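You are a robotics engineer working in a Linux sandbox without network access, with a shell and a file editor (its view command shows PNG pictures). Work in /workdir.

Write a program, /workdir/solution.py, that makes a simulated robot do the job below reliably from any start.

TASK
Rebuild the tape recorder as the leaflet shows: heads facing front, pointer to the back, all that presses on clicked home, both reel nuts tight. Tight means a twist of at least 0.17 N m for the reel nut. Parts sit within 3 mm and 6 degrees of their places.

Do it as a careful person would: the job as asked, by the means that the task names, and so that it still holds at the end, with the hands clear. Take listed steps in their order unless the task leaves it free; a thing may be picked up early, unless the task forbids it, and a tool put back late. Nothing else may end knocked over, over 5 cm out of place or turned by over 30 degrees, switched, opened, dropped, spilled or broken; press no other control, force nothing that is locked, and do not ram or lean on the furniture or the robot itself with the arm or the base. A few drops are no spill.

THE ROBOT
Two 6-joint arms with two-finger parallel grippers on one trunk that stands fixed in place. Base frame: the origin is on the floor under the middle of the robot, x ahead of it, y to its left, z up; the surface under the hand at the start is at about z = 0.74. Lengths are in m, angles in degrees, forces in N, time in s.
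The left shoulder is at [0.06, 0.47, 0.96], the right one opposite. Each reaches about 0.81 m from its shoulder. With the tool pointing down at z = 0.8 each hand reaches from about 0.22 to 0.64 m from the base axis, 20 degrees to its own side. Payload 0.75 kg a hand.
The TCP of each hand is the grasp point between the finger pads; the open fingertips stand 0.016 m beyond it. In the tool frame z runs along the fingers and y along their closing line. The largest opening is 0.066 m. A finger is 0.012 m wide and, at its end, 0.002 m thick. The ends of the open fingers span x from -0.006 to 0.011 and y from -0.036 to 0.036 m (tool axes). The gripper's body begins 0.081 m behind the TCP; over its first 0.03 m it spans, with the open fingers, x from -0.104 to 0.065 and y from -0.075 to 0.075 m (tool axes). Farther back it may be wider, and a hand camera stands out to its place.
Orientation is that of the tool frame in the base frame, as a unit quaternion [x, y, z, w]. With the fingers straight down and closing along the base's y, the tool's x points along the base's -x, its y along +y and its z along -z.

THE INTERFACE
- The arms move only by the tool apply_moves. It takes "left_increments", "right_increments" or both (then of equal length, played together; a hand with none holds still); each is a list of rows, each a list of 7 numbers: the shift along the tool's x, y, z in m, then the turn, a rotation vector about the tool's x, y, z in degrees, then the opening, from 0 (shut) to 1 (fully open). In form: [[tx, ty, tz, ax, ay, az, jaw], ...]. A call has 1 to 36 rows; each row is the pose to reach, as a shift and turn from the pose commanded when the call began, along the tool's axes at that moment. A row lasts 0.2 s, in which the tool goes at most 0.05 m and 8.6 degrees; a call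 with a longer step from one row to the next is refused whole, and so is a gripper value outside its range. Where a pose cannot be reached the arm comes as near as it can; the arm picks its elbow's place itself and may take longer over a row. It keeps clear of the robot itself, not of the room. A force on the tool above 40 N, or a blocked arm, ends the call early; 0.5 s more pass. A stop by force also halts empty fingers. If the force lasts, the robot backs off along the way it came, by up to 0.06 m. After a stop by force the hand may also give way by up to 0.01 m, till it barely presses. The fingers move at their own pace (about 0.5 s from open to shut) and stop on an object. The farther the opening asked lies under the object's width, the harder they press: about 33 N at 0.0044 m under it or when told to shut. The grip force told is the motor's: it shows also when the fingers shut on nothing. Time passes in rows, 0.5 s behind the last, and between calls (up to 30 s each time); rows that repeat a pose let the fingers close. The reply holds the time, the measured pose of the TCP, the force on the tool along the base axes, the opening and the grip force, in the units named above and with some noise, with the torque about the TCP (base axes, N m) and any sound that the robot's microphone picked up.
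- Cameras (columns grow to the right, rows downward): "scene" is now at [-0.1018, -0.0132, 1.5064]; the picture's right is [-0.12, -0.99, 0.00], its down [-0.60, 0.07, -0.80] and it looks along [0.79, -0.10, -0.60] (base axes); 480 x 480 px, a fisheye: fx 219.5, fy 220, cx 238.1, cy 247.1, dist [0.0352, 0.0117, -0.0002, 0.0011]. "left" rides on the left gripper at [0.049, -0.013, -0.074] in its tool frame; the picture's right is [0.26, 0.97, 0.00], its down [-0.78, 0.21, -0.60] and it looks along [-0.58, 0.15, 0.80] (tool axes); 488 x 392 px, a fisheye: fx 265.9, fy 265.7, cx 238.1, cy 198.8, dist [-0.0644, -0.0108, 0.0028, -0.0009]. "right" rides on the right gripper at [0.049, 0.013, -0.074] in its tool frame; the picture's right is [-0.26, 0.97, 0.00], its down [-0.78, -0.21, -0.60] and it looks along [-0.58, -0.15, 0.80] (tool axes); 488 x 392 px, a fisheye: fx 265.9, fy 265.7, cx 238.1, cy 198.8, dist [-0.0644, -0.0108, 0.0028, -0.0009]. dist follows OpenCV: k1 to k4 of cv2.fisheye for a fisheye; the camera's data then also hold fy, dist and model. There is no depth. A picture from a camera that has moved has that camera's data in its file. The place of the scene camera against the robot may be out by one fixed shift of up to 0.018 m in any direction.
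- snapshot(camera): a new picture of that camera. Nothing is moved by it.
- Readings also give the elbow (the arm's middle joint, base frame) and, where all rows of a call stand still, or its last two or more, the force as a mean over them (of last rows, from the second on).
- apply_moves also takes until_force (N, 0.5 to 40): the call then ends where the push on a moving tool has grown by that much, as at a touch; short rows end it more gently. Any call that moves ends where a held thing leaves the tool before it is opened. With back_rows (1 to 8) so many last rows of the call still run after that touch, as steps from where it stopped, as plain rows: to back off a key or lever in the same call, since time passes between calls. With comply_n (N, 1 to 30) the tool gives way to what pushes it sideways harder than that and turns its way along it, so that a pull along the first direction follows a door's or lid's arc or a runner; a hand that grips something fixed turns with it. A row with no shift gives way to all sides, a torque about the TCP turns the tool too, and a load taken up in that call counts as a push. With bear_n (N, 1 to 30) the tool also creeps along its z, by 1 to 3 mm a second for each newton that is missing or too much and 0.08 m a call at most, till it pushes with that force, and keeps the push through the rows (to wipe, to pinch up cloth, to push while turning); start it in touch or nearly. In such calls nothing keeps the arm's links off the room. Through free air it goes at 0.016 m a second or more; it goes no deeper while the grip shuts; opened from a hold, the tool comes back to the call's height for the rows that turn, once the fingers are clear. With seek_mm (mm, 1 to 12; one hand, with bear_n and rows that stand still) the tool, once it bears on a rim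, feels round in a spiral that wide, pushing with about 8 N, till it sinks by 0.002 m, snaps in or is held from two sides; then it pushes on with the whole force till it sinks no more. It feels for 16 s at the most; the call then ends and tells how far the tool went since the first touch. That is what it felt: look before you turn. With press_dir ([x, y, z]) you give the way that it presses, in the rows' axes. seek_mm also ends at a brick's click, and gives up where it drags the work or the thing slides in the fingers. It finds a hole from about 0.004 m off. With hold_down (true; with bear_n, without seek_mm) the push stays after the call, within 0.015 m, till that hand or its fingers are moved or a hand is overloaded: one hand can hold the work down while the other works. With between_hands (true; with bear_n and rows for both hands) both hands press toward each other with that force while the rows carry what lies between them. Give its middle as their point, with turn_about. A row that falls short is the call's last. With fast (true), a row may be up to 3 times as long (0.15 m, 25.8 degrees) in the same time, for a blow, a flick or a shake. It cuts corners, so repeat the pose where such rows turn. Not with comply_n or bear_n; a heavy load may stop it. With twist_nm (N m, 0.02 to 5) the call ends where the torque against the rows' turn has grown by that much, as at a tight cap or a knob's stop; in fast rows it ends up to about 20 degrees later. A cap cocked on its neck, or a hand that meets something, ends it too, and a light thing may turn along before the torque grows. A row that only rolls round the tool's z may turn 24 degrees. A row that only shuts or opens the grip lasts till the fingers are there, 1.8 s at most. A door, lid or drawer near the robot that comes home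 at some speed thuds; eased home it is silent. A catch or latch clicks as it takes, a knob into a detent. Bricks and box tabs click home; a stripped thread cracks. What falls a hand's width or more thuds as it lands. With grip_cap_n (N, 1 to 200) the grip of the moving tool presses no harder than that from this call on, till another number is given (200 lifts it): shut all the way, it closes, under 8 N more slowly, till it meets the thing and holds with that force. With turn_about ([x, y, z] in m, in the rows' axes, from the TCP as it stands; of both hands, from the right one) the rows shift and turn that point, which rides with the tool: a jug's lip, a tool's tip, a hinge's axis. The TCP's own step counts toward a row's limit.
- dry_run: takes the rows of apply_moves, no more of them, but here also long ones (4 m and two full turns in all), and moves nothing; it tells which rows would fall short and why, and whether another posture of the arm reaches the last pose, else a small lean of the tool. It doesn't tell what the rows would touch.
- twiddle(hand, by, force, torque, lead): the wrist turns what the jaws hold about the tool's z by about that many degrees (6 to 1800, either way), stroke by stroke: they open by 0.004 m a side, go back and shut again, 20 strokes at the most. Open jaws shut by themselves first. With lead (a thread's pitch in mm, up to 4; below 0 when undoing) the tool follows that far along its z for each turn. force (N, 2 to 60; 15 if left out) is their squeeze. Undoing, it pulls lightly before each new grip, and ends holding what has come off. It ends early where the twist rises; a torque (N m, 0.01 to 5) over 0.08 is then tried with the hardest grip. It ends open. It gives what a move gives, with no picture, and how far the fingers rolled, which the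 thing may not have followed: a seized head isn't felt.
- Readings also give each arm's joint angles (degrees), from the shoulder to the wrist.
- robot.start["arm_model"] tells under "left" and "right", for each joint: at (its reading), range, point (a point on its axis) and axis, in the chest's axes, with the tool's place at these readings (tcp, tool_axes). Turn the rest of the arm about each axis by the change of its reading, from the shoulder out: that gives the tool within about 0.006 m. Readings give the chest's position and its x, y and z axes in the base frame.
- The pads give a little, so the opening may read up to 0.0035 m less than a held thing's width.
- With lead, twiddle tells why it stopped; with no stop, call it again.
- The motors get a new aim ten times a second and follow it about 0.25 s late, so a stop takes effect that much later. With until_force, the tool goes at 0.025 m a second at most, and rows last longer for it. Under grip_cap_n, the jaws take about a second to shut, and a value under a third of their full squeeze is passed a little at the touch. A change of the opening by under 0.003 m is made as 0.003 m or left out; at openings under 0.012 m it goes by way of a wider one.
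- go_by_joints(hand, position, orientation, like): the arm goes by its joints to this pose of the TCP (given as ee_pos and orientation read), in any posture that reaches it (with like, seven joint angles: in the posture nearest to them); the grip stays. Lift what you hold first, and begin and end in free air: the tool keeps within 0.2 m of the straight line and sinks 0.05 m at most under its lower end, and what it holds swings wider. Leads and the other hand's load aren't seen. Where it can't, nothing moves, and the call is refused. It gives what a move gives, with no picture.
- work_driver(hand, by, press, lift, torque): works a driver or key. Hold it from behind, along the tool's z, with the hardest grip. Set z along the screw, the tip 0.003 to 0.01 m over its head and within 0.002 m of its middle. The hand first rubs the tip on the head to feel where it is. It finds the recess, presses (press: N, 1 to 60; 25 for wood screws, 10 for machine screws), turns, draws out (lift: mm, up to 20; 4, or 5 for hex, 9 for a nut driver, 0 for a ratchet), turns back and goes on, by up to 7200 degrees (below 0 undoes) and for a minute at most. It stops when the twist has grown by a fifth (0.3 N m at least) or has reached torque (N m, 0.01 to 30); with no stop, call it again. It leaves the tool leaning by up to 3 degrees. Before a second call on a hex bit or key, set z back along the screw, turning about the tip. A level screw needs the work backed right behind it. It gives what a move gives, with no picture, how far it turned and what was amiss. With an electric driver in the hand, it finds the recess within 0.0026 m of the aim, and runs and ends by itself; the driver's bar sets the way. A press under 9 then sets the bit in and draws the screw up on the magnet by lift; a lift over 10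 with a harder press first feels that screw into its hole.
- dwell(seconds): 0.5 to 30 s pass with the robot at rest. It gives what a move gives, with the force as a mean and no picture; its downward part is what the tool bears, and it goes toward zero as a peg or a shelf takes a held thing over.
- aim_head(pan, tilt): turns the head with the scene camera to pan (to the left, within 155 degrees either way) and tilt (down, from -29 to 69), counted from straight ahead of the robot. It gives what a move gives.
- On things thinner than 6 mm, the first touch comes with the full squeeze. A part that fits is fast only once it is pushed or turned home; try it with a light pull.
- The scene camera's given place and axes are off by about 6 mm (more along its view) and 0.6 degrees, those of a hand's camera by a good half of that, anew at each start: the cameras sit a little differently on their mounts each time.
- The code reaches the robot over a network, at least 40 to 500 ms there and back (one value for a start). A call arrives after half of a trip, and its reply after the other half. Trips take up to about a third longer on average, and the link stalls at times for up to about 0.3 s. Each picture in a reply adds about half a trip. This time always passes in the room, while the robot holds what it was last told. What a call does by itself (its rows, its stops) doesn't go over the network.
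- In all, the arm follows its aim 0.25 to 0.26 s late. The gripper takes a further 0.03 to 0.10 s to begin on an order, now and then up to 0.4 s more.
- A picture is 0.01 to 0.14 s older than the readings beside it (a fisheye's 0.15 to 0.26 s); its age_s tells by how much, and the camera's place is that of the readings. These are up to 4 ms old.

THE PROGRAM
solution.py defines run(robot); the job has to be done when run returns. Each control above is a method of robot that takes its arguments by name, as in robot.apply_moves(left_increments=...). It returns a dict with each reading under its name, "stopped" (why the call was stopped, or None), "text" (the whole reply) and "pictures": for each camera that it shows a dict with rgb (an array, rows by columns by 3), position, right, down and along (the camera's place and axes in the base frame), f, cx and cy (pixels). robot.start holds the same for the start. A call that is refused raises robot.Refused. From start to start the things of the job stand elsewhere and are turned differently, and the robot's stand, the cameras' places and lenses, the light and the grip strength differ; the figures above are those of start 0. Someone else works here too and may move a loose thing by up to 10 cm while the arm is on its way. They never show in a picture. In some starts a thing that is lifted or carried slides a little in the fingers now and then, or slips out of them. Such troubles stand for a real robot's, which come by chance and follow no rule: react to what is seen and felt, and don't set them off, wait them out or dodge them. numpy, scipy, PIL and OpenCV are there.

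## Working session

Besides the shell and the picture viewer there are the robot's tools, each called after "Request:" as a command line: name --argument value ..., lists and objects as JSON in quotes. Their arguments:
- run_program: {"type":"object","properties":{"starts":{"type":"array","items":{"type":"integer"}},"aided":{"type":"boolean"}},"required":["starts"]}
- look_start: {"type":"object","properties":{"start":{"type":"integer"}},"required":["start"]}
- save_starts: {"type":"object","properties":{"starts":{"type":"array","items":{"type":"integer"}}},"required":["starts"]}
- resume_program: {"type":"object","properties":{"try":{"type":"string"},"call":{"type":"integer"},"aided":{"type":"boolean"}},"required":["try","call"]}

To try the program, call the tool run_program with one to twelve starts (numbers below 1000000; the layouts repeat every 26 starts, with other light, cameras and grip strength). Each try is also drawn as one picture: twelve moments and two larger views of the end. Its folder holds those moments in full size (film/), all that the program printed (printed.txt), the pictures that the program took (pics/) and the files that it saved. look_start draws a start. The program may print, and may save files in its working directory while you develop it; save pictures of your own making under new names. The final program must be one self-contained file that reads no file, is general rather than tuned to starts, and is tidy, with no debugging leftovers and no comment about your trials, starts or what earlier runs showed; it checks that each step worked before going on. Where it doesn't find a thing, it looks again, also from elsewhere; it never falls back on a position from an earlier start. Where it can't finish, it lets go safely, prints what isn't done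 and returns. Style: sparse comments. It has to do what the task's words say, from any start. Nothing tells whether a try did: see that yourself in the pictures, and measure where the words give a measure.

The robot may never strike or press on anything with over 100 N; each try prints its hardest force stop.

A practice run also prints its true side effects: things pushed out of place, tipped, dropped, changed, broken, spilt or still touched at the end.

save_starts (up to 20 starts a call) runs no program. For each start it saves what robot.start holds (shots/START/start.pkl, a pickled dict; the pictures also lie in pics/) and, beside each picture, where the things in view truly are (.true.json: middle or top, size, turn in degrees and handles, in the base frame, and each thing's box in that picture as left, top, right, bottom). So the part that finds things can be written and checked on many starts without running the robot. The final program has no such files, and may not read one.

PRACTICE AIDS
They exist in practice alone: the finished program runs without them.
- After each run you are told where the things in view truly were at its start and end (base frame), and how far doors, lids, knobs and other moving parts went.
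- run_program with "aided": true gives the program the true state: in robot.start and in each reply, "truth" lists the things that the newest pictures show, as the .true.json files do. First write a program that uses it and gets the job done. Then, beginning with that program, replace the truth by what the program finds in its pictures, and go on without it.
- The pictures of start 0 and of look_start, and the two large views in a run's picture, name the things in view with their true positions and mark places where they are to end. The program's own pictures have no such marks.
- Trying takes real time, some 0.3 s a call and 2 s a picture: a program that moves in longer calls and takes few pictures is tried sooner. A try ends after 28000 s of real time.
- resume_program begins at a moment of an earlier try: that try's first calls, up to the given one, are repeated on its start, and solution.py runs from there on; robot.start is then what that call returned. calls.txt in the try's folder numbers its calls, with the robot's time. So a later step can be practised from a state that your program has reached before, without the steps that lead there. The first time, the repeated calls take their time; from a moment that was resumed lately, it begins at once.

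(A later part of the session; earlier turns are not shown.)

Request:
run_program --starts '[332,358,328,331,317,320,314,321,329,334,337,325]' --aided true

```text
start 332: the program ran to its end; ended at 2055 s after 1057 calls; force stops 0; side effects: none; picture: runs/021_start332/film.png
truly, at the start (base frame, m): guide roller middle [0.317, -0.471, 0.758], turned -44.0 degrees; guide roller middle [0.299, -0.209, 0.758], turned 107.0 degrees; rubber pinch roller middle [0.286, -0.362, 0.758], turned -175.0 degrees; reel platform middle [0.552, 0.079, 0.757], turned -90.0 degrees; reel platform middle [0.644, -0.211, 0.746], turned -88.0 degrees; red tape reel middle [0.543, 0.193, 0.765], turned -110.0 degrees; empty silver reel middle [0.543, -0.443, 0.765], turned -70.0 degrees; black erase head middle [0.422, 0.165, 0.766], turned -90.0 degrees; red record head middle [0.422, 0.127, 0.766], turned -90.0 degrees; blue play head middle [0.422, 0.203, 0.766], turned -90.0 degrees; head cover middle [0.364, 0.279, 0.757], turned 82.0 degrees; roller cap middle [0.417, -0.501, 0.756], turned -9.0 degrees; roller cap middle [0.68, -0.295, 0.745], turned -115.0 degrees; roller cap middle [0.511, -0.31, 0.756], turned 24.0 degrees; speed knob middle [0.644, 0.068, 0.749], turned 25.0 degrees; reel nut middle [0.332, -0.345, 0.758], turned -90.0 degrees
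truly, at the end (base frame, m): guide roller middle [0.448, -0.009, 0.838], turned 110.0 degrees; guide roller middle [0.448, -0.241, 0.838], turned 78.0 degrees; rubber pinch roller middle [0.41, -0.205, 0.838], turned 69.0 degrees; reel platform middle [0.531, -0.056, 0.827], turned -82.0 degrees; reel platform middle [0.53, -0.193, 0.827], turned -64.0 degrees; red tape reel middle [0.53, -0.056, 0.838], turned -69.0 degrees; empty silver reel middle [0.531, -0.193, 0.838], turned -60.0 degrees; head cover middle [0.426, -0.117, 0.845], turned -90.0 degrees; roller cap middle [0.41, -0.205, 0.851], turned 38.0 degrees; roller cap middle [0.448, -0.241, 0.851], turned -25.0 degrees; speed knob middle [0.392, -0.013, 0.831], turned -90.0 degrees; reel nut middle [0.53, -0.057, 0.851], turned 51.0 degrees; tape recorder deck middle [0.478, -0.125, 0.803], turned -90.0 degrees; teal job board middle [0.448, -0.125, 0.753], turned -90.0 degrees
real 5340 cpu 420 calls 1057 rss 535

start 358: the program ran to its end; ended at 2991 s after 1193 calls; force stops 0; side effects: none; picture: runs/021_start358/film.png
truly, at the start (base frame, m): guide roller middle [0.317, -0.471, 0.758], turned -44.0 degrees; guide roller middle [0.299, -0.209, 0.758], turned 107.0 degrees; rubber pinch roller middle [0.286, -0.362, 0.758], turned -175.0 degrees; reel platform middle [0.552, 0.079, 0.757], turned -90.0 degrees; red tape reel middle [0.543, 0.193, 0.765], turned -110.0 degrees; empty silver reel middle [0.543, -0.443, 0.765], turned -70.0 degrees; black erase head middle [0.422, 0.165, 0.766], turned -90.0 degrees; red record head middle [0.422, 0.127, 0.766], turned -90.0 degrees; blue play head middle [0.422, 0.203, 0.766], turned -90.0 degrees; head cover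 middle [0.364, 0.279, 0.757], turned 82.0 degrees; roller cap middle [0.417, -0.501, 0.756], turned -9.0 degrees; roller cap middle [0.68, -0.295, 0.745], turned -115.0 degrees; roller cap middle [0.511, -0.31, 0.756], turned 24.0 degrees; speed knob middle [0.644, 0.068, 0.749], turned 25.0 degrees; reel nut middle [0.332, -0.345, 0.758], turned -90.0 degrees; reel nut middle [0.332, -0.407, 0.758], turned -90.0 degrees
truly, at the end (base frame, m): guide roller middle [0.448, -0.241, 0.838], turned 86.0 degrees; rubber pinch roller middle [0.41, -0.204, 0.838], turned 63.0 degrees; reel platform middle [0.53, -0.056, 0.827], turned -75.0 degrees; reel platform middle [0.556, -0.173, 0.827], turned 132.0 degrees; red tape reel middle [0.531, -0.056, 0.838], turned -68.0 degrees; empty silver reel middle [0.531, -0.193, 0.838], turned -59.0 degrees; head cover middle [0.426, -0.117, 0.845], turned -90.0 degrees; roller cap middle [0.41, -0.205, 0.851], turned 33.0 degrees; roller cap middle [0.448, -0.241, 0.851], turned -37.0 degrees; speed knob middle [0.392, -0.013, 0.831], turned -92.0 degrees; reel nut middle [0.53, -0.193, 0.851], turned -123.0 degrees; tape recorder deck middle [0.478, -0.125, 0.803], turned -90.0 degrees; teal job board middle [0.448, -0.125, 0.753], turned -90.0 degrees
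LOST the platform cannot be made out
real 5864 cpu 556 calls 1193 rss 554

start 328: the program ran to its end; ended at 1711 s after 860 calls; force stops 0; side effects: none; picture: runs/021_start328/film.png
truly, at the start (base frame, m): guide roller middle [0.365, -0.208, 0.758], turned -71.0 degrees; guide roller middle [0.319, -0.292, 0.758], turned 61.0 degrees; rubber pinch roller middle [0.645, -0.18, 0.747], turned -154.0 degrees; reel platform middle [0.65, 0.291, 0.746], turned -91.0 degrees; reel platform middle [0.288, -0.058, 0.757], turned -75.0 degrees; red tape reel middle [0.542, 0.393, 0.765], turned -110.0 degrees; empty silver reel middle [0.543, -0.243, 0.765], turned -70.0 degrees; black erase head middle [0.422, 0.365, 0.766], turned -90.0 degrees; red record head middle [0.422, 0.327, 0.766], turned -90.0 degrees; blue play head middle [0.422, 0.403, 0.766], turned -90.0 degrees; head cover middle [0.339, 0.434, 0.758], turned 101.0 degrees; roller cap middle [0.268, -0.137, 0.745], turned -158.0 degrees; roller cap middle [0.367, -0.268, 0.756], turned -91.0 degrees; roller cap middle [0.429, -0.26, 0.756], turned -132.0 degrees; speed knob middle [0.449, 0.458, 0.76], turned -103.0 degrees; reel nut middle [0.332, -0.145, 0.758], turned -90.0 degrees
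truly, at the end (base frame, m): guide roller middle [0.447, 0.191, 0.838], turned -135.0 degrees; guide roller middle [0.448, -0.041, 0.838], turned -37.0 degrees; reel platform middle [0.53, 0.143, 0.827], turned -107.0 degrees; reel platform middle [0.53, 0.007, 0.827], turned -145.0 degrees; red tape reel middle [0.53, 0.142, 0.838], turned -149.0 degrees; empty silver reel middle [0.53, 0.008, 0.838], turned 4.0 degrees; head cover middle [0.426, 0.083, 0.845], turned 90.0 degrees; roller cap middle [0.447, 0.191, 0.851], turned 44.0 degrees; roller cap middle [0.448, -0.041, 0.851], turned -81.0 degrees; speed knob middle [0.391, 0.187, 0.831], turned -89.0 degrees; reel nut middle [0.53, 0.143, 0.851], turned -167.0 degrees; reel nut middle [0.53, 0.007, 0.851], turned 137.0 degrees; tape recorder deck middle [0.478, 0.075, 0.803], turned -90.0 degrees
real 4430 cpu 311 calls 860 rss 498

start 331: the program ran to its end; ended at 1622 s after 785 calls; force stops 0; side effects: none; picture: runs/021_start331/film.png
truly, at the start (base frame, m): guide roller middle [0.305, -0.089, 0.758], turned -103.0 degrees; guide roller middle [0.298, -0.236, 0.758], turned 94.0 degrees; rubber pinch roller middle [0.324, -0.352, 0.758], turned -4.0 degrees; reel platform middle [0.552, 0.179, 0.757], turned -90.0 degrees; reel platform middle [0.307, -0.45, 0.746], turned -176.0 degrees; red tape reel middle [0.542, 0.293, 0.765], turned -110.0 degrees; empty silver reel middle [0.543, -0.343, 0.765], turned -70.0 degrees; black erase head middle [0.422, 0.265, 0.766], turned -90.0 degrees; red record head middle [0.422, 0.227, 0.766], turned -90.0 degrees; blue play head middle [0.451, 0.307, 0.759], turned -79.0 degrees; head cover middle [0.339, 0.16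, 0.758], turned -8.0 degrees; roller cap middle [0.493, -0.48, 0.745], turned 160.0 degrees; roller cap middle [0.42, -0.28, 0.756], turned -154.0 degrees; speed knob middle [0.324, 0.058, 0.76], turned -133.0 degrees; reel nut middle [0.332, -0.245, 0.758], turned -90.0 degrees; reel nut middle [0.332, -0.307, 0.758], turned -90.0 degrees
truly, at the end (base frame, m): guide roller middle [0.448, -0.14, 0.838], turned -102.0 degrees; guide roller middle [0.448, 0.091, 0.838], turned 10.0 degrees; rubber pinch roller middle [0.41, -0.105, 0.838], turned 88.0 degrees; reel platform middle [0.53, 0.043, 0.827], turned -93.0 degrees; reel platform middle [0.53, -0.093, 0.827], turned -48.0 degrees; red tape reel middle [0.53, 0.043, 0.838], turned -163.0 degrees; empty silver reel middle [0.53, -0.092, 0.838], turned 3.0 degrees; blue play head middle [0.426, -0.047, 0.834], turned -90.0 degrees; head cover middle [0.426, -0.017, 0.845], turned -90.0 degrees; roller cap middle [0.448, 0.091, 0.851], turned 20.0 degrees; roller cap middle [0.448, -0.141, 0.851], turned 109.0 degrees; roller cap middle [0.41, -0.105, 0.851], turned -135.0 degrees; speed knob middle [0.392, 0.087, 0.831], turned -90.0 degrees; reel nut middle [0.53, -0.092, 0.851], turned -72.0 degrees; reel nut middle [0.53, 0.044, 0.851], turned 74.0 degrees
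real 4189 cpu 277 calls 785 rss 507

start 317: the program ran to its end; ended at 1900 s after 966 calls; force stops 0; side effects: none; picture: runs/021_start317/film.png
truly, at the start (base frame, m): guide roller middle [0.307, -0.059, 0.747], turned 20.0 degrees; guide roller middle [0.344, -0.425, 0.758], turned 34.0 degrees; rubber pinch roller middle [0.315, -0.175, 0.752], turned 113.0 degrees; reel platform middle [0.626, 0.117, 0.757], turned 171.0 degrees; red tape reel middle [0.593, 0.243, 0.765], turned -110.0 degrees; empty silver reel middle [0.593, -0.393, 0.765], turned -70.0 degrees; black erase head middle [0.472, 0.215, 0.766], turned -90.0 degrees; red record head middle [0.472, 0.177, 0.766], turned -90.0 degrees; blue play head middle [0.472, 0.253, 0.766], turned -90.0 degrees; head cover middle [0.37, 0.262, 0.758], turned -98.0 degrees; roller cap middle [0.357, -0.041, 0.756], turned 46.0 degrees; roller cap middle [0.383, -0.079, 0.756], turned 130.0 degrees; roller cap middle [0.492, -0.385, 0.756], turned -70.0 degrees; speed knob middle [0.376, 0.079, 0.76], turned 137.0 degrees; reel nut middle [0.369, -0.284, 0.758], turned -70.0 degrees; reel nut middle [0.382, -0.357, 0.758], turned -90.0 degrees
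truly, at the end (base frame, m): guide roller middle [0.498, -0.191, 0.838], turned 29.0 degrees; rubber pinch roller middle [0.46, -0.155, 0.838], turned 87.0 degrees; reel platform middle [0.58, -0.006, 0.827], turned -162.0 degrees; reel platform middle [0.58, -0.143, 0.827], turned 180.0 degrees; red tape reel middle [0.58, -0.006, 0.838], turned -68.0 degrees; empty silver reel middle [0.58, -0.143, 0.838], turned -129.0 degrees; head cover middle [0.476, -0.067, 0.845], turned -90.0 degrees; roller cap middle [0.498, -0.191, 0.851], turned 13.0 degrees; roller cap middle [0.46, -0.155, 0.851], turned -40.0 degrees
real 4870 cpu 325 calls 966 rss 552

start 320: the program ran to its end; ended at 1814 s after 877 calls; force stops 0; side effects: none; picture: runs/021_start320/film.png
truly, at the start (base frame, m): guide roller middle [0.262, 0.108, 0.747], turned 116.0 degrees; guide roller middle [0.439, -0.081, 0.758], turned 3.0 degrees; rubber pinch roller middle [0.267, -0.098, 0.753], turned -40.0 degrees; reel platform middle [0.314, 0.255, 0.757], turned 3.0 degrees; reel platform middle [0.607, -0.088, 0.757], turned -3.0 degrees; red tape reel middle [0.543, 0.443, 0.765], turned -110.0 degrees; empty silver reel middle [0.543, -0.193, 0.765], turned -70.0 degrees; black erase head middle [0.422, 0.415, 0.766], turned -90.0 degrees; red record head middle [0.422, 0.377, 0.766], turned -90.0 degrees; blue play head middle [0.422, 0.453, 0.766], turned -90.0 degrees; head cover middle [0.355, 0.466, 0.758], turned -105.0 degrees; roller cap middle [0.289, -0.026, 0.756], turned -56.0 degrees; roller cap middle [0.344, -0.189, 0.756], turned 52.0 degrees; speed knob middle [0.265, 0.392, 0.754], turned -16.0 degrees; reel nut middle [0.315, -0.076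, 0.758], turned -57.0 degrees; reel nut middle [0.314, -0.147, 0.758], turned 114.0 degrees
truly, at the end (base frame, m): guide roller middle [0.448, 0.241, 0.838], turned 99.0 degrees; reel platform middle [0.53, 0.193, 0.827], turned -5.0 degrees; reel platform middle [0.53, 0.057, 0.827], turned 37.0 degrees; red tape reel middle [0.531, 0.193, 0.838], turned -91.0 degrees; empty silver reel middle [0.53, 0.058, 0.838], turned 33.0 degrees; head cover middle [0.426, 0.133, 0.845], turned 90.0 degrees; roller cap middle [0.448, 0.241, 0.851], turned -10.0 degrees; reel nut middle [0.53, 0.057, 0.851], turned -67.0 degrees; reel nut middle [0.53, 0.193, 0.851], turned 42.0 degrees; tape recorder deck middle [0.478, 0.125, 0.803], turned -90.0 degrees; teal job board middle [0.448, 0.125, 0.753], turned -90.0 degrees
real 4672 cpu 342 calls 877 rss 461

start 314: the program ran to its end; ended at 1821 s after 945 calls; force stops 0; side effects: none; picture: runs/021_start314/film.png
truly, at the start (base frame, m): guide roller middle [0.373, -0.125, 0.758], turned 89.0 degrees; guide roller middle [0.375, -0.308, 0.758], turned -63.0 degrees; rubber pinch roller middle [0.319, -0.187, 0.754], turned 98.0 degrees; reel platform middle [0.653, 0.237, 0.757], turned -86.0 degrees; reel platform middle [0.706, -0.148, 0.746], turned 137.0 degrees; red tape reel middle [0.592, 0.343, 0.765], turned -110.0 degrees; empty silver reel middle [0.593, -0.293, 0.765], turned -70.0 degrees; black erase head middle [0.472, 0.315, 0.766], turned -90.0 degrees; red record head middle [0.472, 0.277, 0.766], turned -90.0 degrees; blue play head middle [0.472, 0.353, 0.766], turned -90.0 degrees; head cover middle [0.374, 0.147, 0.758], turned 87.0 degrees; roller cap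 middle [0.318, 0.022, 0.747], turned 81.0 degrees; roller cap middle [0.304, -0.122, 0.745], turned 77.0 degrees; roller cap middle [0.492, -0.332, 0.756], turned 25.0 degrees; speed knob middle [0.31, 0.268, 0.751], turned -99.0 degrees; reel nut middle [0.4, -0.184, 0.758], turned 97.0 degrees
truly, at the end (base frame, m): guide roller middle [0.498, 0.141, 0.838], turned 13.0 degrees; rubber pinch roller middle [0.459, -0.055, 0.838], turned -47.0 degrees; reel platform middle [0.579, 0.093, 0.827], turned -97.0 degrees; reel platform middle [0.579, -0.043, 0.827], turned 169.0 degrees; red tape reel middle [0.58, 0.093, 0.838], turned -40.0 degrees; empty silver reel middle [0.58, -0.043, 0.838], turned -84.0 degrees; head cover middle [0.475, 0.033, 0.845], turned 90.0 degrees; roller cap middle [0.498, 0.141, 0.851], turned 119.0 degrees; speed knob middle [0.442, 0.137, 0.831], turned -90.0 degrees; reel nut middle [0.58, 0.093, 0.851], turned 76.0 degrees; reel nut middle [0.579, -0.043, 0.851], turned 65.0 degrees
real 4716 cpu 324 calls 945 rss 473

start 321: the program ran to its end; ended at 1581 s after 857 calls; force stops 0; side effects: none; picture: runs/021_start321/film.png
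truly, at the start (base frame, m): guide roller middle [0.389, -0.116, 0.758], turned 110.0 degrees; guide roller middle [0.66, -0.098, 0.758], turned -22.0 degrees; rubber pinch roller middle [0.351, -0.02, 0.758], turned -154.0 degrees; reel platform middle [0.323, 0.18, 0.756], turned -114.0 degrees; reel platform middle [0.602, -0.129, 0.757], turned -90.0 degrees; red tape reel middle [0.593, 0.393, 0.765], turned -110.0 degrees; empty silver reel middle [0.593, -0.243, 0.765], turned -70.0 degrees; black erase head middle [0.472, 0.365, 0.766], turned -90.0 degrees; red record head middle [0.472, 0.327, 0.766], turned -90.0 degrees; blue play head middle [0.472, 0.403, 0.766], turned -90.0 degrees; head cover middle [0.353, 0.397, 0.758], turned 77.0 degrees; roller cap middle [0.306, 0.019, 0.745], turned -125.0 degrees; roller cap middle [0.365, 0.115, 0.756], turned -80.0 degrees; roller cap middle [0.469, -0.278, 0.756], turned -59.0 degrees; reel nut middle [0.371, -0.162, 0.758], turned 120.0 degrees; reel nut middle [0.382, -0.207, 0.758], turned -90.0 degrees
truly, at the end (base frame, m): guide roller middle [0.498, 0.191, 0.838], turned 16.0 degrees; rubber pinch roller middle [0.459, -0.005, 0.838], turned -166.0 degrees; reel platform middle [0.58, 0.143, 0.827], turned 2.0 degrees; reel platform middle [0.579, 0.007, 0.827], turned -112.0 degrees; red tape reel middle [0.58, 0.143, 0.838], turned -173.0 degrees; empty silver reel middle [0.579, 0.007, 0.838], turned 8.0 degrees; head cover middle [0.475, 0.083, 0.845], turned 90.0 degrees; roller cap middle [0.497, 0.191, 0.851], turned -23.0 degrees; reel nut middle [0.579, 0.143, 0.851], turned 83.0 degrees
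real 4541 cpu 336 calls 857 rss 506

start 329: the program ran to its end; ended at 1856 s after 870 calls; force stops 0; side effects: none; picture: runs/021_start329/film.png
truly, at the start (base frame, m): guide roller middle [0.376, -0.137, 0.758], turned 11.0 degrees; guide roller middle [0.268, -0.204, 0.75], turned 90.0 degrees; rubber pinch roller middle [0.381, -0.288, 0.758], turned 178.0 degrees; reel platform middle [0.474, 0.271, 0.757], turned -103.0 degrees; reel platform middle [0.437, -0.237, 0.757], turned 90.0 degrees; red tape reel middle [0.543, 0.393, 0.765], turned -110.0 degrees; empty silver reel middle [0.543, -0.243, 0.765], turned -70.0 degrees; black erase head middle [0.434, 0.365, 0.766], turned -96.0 degrees; red record head middle [0.422, 0.327, 0.766], turned -90.0 degrees; head cover middle [0.356, 0.322, 0.758], turned 81.0 degrees; roller cap middle [0.327, 0.129, 0.756], turned -33.0 degrees; roller cap middle [0.648, -0.158, 0.745], turned 80.0 degrees; roller cap middle [0.312, 0.075, 0.756], turned 61.0 degrees; speed knob middle [0.279, 0.42, 0.76], turned 168.0 degrees; reel nut middle [0.326, -0.164, 0.758], turned 125.0 degrees; reel nut middle [0.332, -0.207, 0.758], turned -90.0 degrees
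truly, at the end (base frame, m): guide roller middle [0.447, -0.042, 0.838], turned -27.0 degrees; guide roller middle [0.448, 0.19, 0.838], turned -168.0 degrees; reel platform middle [0.529, 0.142, 0.827], turned -58.0 degrees; reel platform middle [0.53, 0.006, 0.827], turned -52.0 degrees; red tape reel middle [0.53, 0.142, 0.838], turned -120.0 degrees; empty silver reel middle [0.529, 0.007, 0.838], turned 36.0 degrees; head cover middle [0.425, 0.082, 0.845], turned 90.0 degrees; roller cap middle [0.448, 0.19, 0.851], turned 112.0 degrees; speed knob middle [0.392, 0.186, 0.831], turned -90.0 degrees; reel nut middle [0.529, 0.006, 0.851], turned -51.0 degrees; reel nut middle [0.53, 0.142, 0.851], turned 170.0 degrees; tape recorder deck middle [0.477, 0.074, 0.803], turned -90.0 degrees; teal job board middle [0.447, 0.075, 0.753], turned -90.0 degrees
real 4605 cpu 340 calls 870 rss 508

start 334: the program ran to its end; ended at 1984 s after 870 calls; force stops 0; side effects: none; picture: runs/021_start334/film.png
truly, at the start (base frame, m): guide roller middle [0.365, -0.015, 0.758], turned -123.0 degrees; guide roller middle [0.343, 0.071, 0.758], turned -152.0 degrees; rubber pinch roller middle [0.697, -0.224, 0.747], turned -60.0 degrees; reel platform middle [0.602, 0.229, 0.757], turned -90.0 degrees; reel platform middle [0.518, -0.175, 0.757], turned -123.0 degrees; red tape reel middle [0.593, 0.343, 0.765], turned -110.0 degrees; empty silver reel middle [0.593, -0.293, 0.765], turned -70.0 degrees; black erase head middle [0.472, 0.315, 0.766], turned -90.0 degrees; red record head middle [0.472, 0.277, 0.766], turned -90.0 degrees; blue play head middle [0.472, 0.353, 0.766], turned -90.0 degrees; head cover middle [0.332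, 0.347, 0.758], turned 102.0 degrees; roller cap middle [0.344, -0.252, 0.756], turned -44.0 degrees; roller cap middle [0.33, -0.195, 0.756], turned -124.0 degrees; roller cap middle [0.657, -0.191, 0.756], turned 14.0 degrees; speed knob middle [0.683, 0.291, 0.749], turned -179.0 degrees; reel nut middle [0.382, -0.195, 0.758], turned -90.0 degrees
truly, at the end (base frame, m): guide roller middle [0.497, 0.14, 0.838], turned -180.0 degrees; rubber pinch roller middle [0.459, -0.056, 0.838], turned -63.0 degrees; reel platform middle [0.579, 0.092, 0.827], turned -84.0 degrees; reel platform middle [0.579, -0.043, 0.827], turned -168.0 degrees; red tape reel middle [0.58, 0.093, 0.838], turned -88.0 degrees; empty silver reel middle [0.579, -0.043, 0.838], turned -87.0 degrees; blue play head middle [0.475, 0.003, 0.834], turned -90.0 degrees; head cover middle [0.475, 0.033, 0.845], turned -90.0 degrees; roller cap middle [0.497, 0.141, 0.851], turned -179.0 degrees; speed knob middle [0.441, 0.137, 0.831], turned -90.0 degrees; reel nut middle [0.579, 0.092, 0.851], turned -114.0 degrees
real 5005 cpu 256 calls 870 rss 494

start 337: the program ran to its end; ended at 1845 s after 943 calls; force stops 0; side effects: none; picture: runs/021_start337/film.png
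truly, at the start (base frame, m): guide roller middle [0.309, -0.221, 0.747], turned 82.0 degrees; guide roller middle [0.683, -0.307, 0.747], turned -114.0 degrees; rubber pinch roller middle [0.309, -0.317, 0.753], turned -85.0 degrees; reel platform middle [0.47, 0.417, 0.756], turned -7.0 degrees; reel platform middle [0.333, 0.037, 0.757], turned -68.0 degrees; red tape reel middle [0.593, 0.343, 0.765], turned -110.0 degrees; empty silver reel middle [0.593, -0.293, 0.765], turned -70.0 degrees; black erase head middle [0.472, 0.315, 0.766], turned -90.0 degrees; red record head middle [0.472, 0.277, 0.766], turned -90.0 degrees; blue play head middle [0.472, 0.353, 0.766], turned -90.0 degrees; head cover middle [0.347, 0.381, 0.758], turned 121.0 degrees; roller cap middle [0.303, -0.154, 0.745], turned 84.0 degrees; roller cap middle [0.354, -0.253, 0.756], turned -68.0 degrees; roller cap middle [0.358, -0.219, 0.756], turned -18.0 degrees; speed knob middle [0.557, 0.248, 0.76], turned 88.0 degrees; reel nut middle [0.399, -0.187, 0.758], turned 83.0 degrees
truly, at the end (base frame, m): guide roller middle [0.498, 0.141, 0.838], turned -136.0 degrees; rubber pinch roller middle [0.46, -0.055, 0.838], turned 135.0 degrees; reel platform middle [0.579, -0.043, 0.827], turned -107.0 degrees; reel platform middle [0.579, 0.094, 0.827], turned -140.0 degrees; red tape reel middle [0.58, 0.094, 0.838], turned -42.0 degrees; empty silver reel middle [0.579, -0.042, 0.838], turned -4.0 degrees; head cover middle [0.475, 0.033, 0.845], turned -90.0 degrees; roller cap middle [0.497, 0.141, 0.851], turned -148.0 degrees; roller cap middle [0.46, -0.055, 0.851], turned -2.0 degrees; speed knob middle [0.441, 0.137, 0.831], turned -90.0 degrees; reel nut middle [0.579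, 0.093, 0.851], turned 26.0 degrees; reel nut middle [0.58, -0.043, 0.851], turned -43.0 degrees
real 4568 cpu 273 calls 943 rss 449

start 325: the program ran to its end; ended at 2225 s after 1104 calls; force stops 0; side effects: none; picture: runs/021_start325/film.png
truly, at the start (base frame, m): guide roller middle [0.465, -0.14, 0.758], turned 33.0 degrees; guide roller middle [0.309, 0.005, 0.75], turned -89.0 degrees; rubber pinch roller middle [0.694, -0.129, 0.747], turned 170.0 degrees; reel platform middle [0.355, 0.133, 0.757], turned 81.0 degrees; reel platform middle [0.584, -0.125, 0.757], turned -144.0 degrees; red tape reel middle [0.593, 0.393, 0.765], turned -110.0 degrees; empty silver reel middle [0.593, -0.243, 0.765], turned -70.0 degrees; red record head middle [0.445, 0.326, 0.759], turned -68.0 degrees; head cover middle [0.368, 0.421, 0.758], turned -27.0 degrees; roller cap middle [0.389, 0.186, 0.756], turned -97.0 degrees; roller cap middle [0.318, -0.049, 0.745], turned 27.0 degrees; roller cap middle [0.454, -0.277, 0.756], turned -52.0 degrees; speed knob middle [0.356, 0.258, 0.76], turned 32.0 degrees; reel nut middle [0.382, -0.145, 0.758], turned -90.0 degrees; reel nut middle [0.396, -0.222, 0.758], turned 179.0 degrees; tape recorder deck middle [0.527, 0.075, 0.803], turned -90.0 degrees
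truly, at the end (base frame, m): guide roller middle [0.497, 0.191, 0.838], turned -91.0 degrees; rubber pinch roller middle [0.459, -0.005, 0.838], turned 145.0 degrees; reel platform middle [0.579, 0.143, 0.827], turned -29.0 degrees; reel platform middle [0.579, 0.007, 0.827], turned -174.0 degrees; red tape reel middle [0.58, 0.143, 0.838], turned -118.0 degrees; empty silver reel middle [0.58, 0.007, 0.838], turned -116.0 degrees; head cover middle [0.475, 0.083, 0.845], turned 90.0 degrees; roller cap middle [0.497, 0.191, 0.851], turned -125.0 degrees; reel nut middle [0.579, 0.143, 0.851], turned -56.0 degrees
real 5426 cpu 371 calls 1104 rss 527
```

```bash
cd /workdir; cp final_v1.py solution.py; for d in runs/021_*; do echo "== $d $(grep -c . $d/out.txt) $(grep '^END' $d/out.txt)"; grep -h "Trying again\|Looking\|LOST\|== fetch" $d/out.txt | cut -c1-110; done; grep -n "=====" runs/021_start358/out.txt
```

```text
== runs/021_start314 752 END [] t 1820.7
== runs/021_start317 797 END [] t 1156.2
===== fetch platform [165.2 -65.    1.8] False
===== fetch platform [164.4 -65.6   0.5] True
===== fetch platform [164.4 -65.6   0.5] True
== runs/021_start320 781 END [] t 1813.7
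===== fetch cap [170.7 -56.5  -6.6] False
===== fetch cap [170.7 -56.5  -6.6] True
== runs/021_start321 716 END [] t 1581.0
== runs/021_start325 895 END [] t 2225.3
===== fetch pinch roller [ 167.9 -204.2   -4.7] False
===== fetch pinch roller [ 167.6 -203.3   -4.7] True
===== fetch pinch roller [ 167.6 -203.3   -4.7] True
Trying again: the silver reel does not go onto its post.
Trying again: the part slipped out of the fingers.
== runs/021_start328 714 END [] t 1710.6
== runs/021_start329 726 END [] t 1855.8
== runs/021_start331 658 END [] t 1622.1
== runs/021_start332 911 END [] t 1391.4
===== fetch platform [167.9 -85.4  -5.4] False
===== fetch platform [167.  -85.1  -5.4] True
===== fetch platform [167.  -85.1  -5.4] True
Trying again: the left hand cannot reach its goal.
Trying again: the blue head does not go onto its post.
Trying again: the right hand is held up on its way down.
== runs/021_start334 723 END [] t 1983.7
Trying again: the guide roller is not where it was.
== runs/021_start337 767 END [] t 1844.9
== runs/021_start358 1064 END ['platform'] t 2291.8
Trying again: no hand can take the platform to its place.
Trying again: no hand can take the platform to its place.
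Trying again: no hand can take the platform to its place.
Trying again: the platform is not on its post.
Trying again: the platform is not where it was.
LOST the platform cannot be made out
58:===== black head
92:===== red head
155:===== blue head
200:===== cover
227:===== pinch roller
252:===== guide roller
277:===== guide roller
302:===== cap
325:===== cap
349:===== cap
373:===== knob
418:===== platform
449:===== platform
834:===== red reel
859:===== silver reel
884:===== nut
972:===== nut
```

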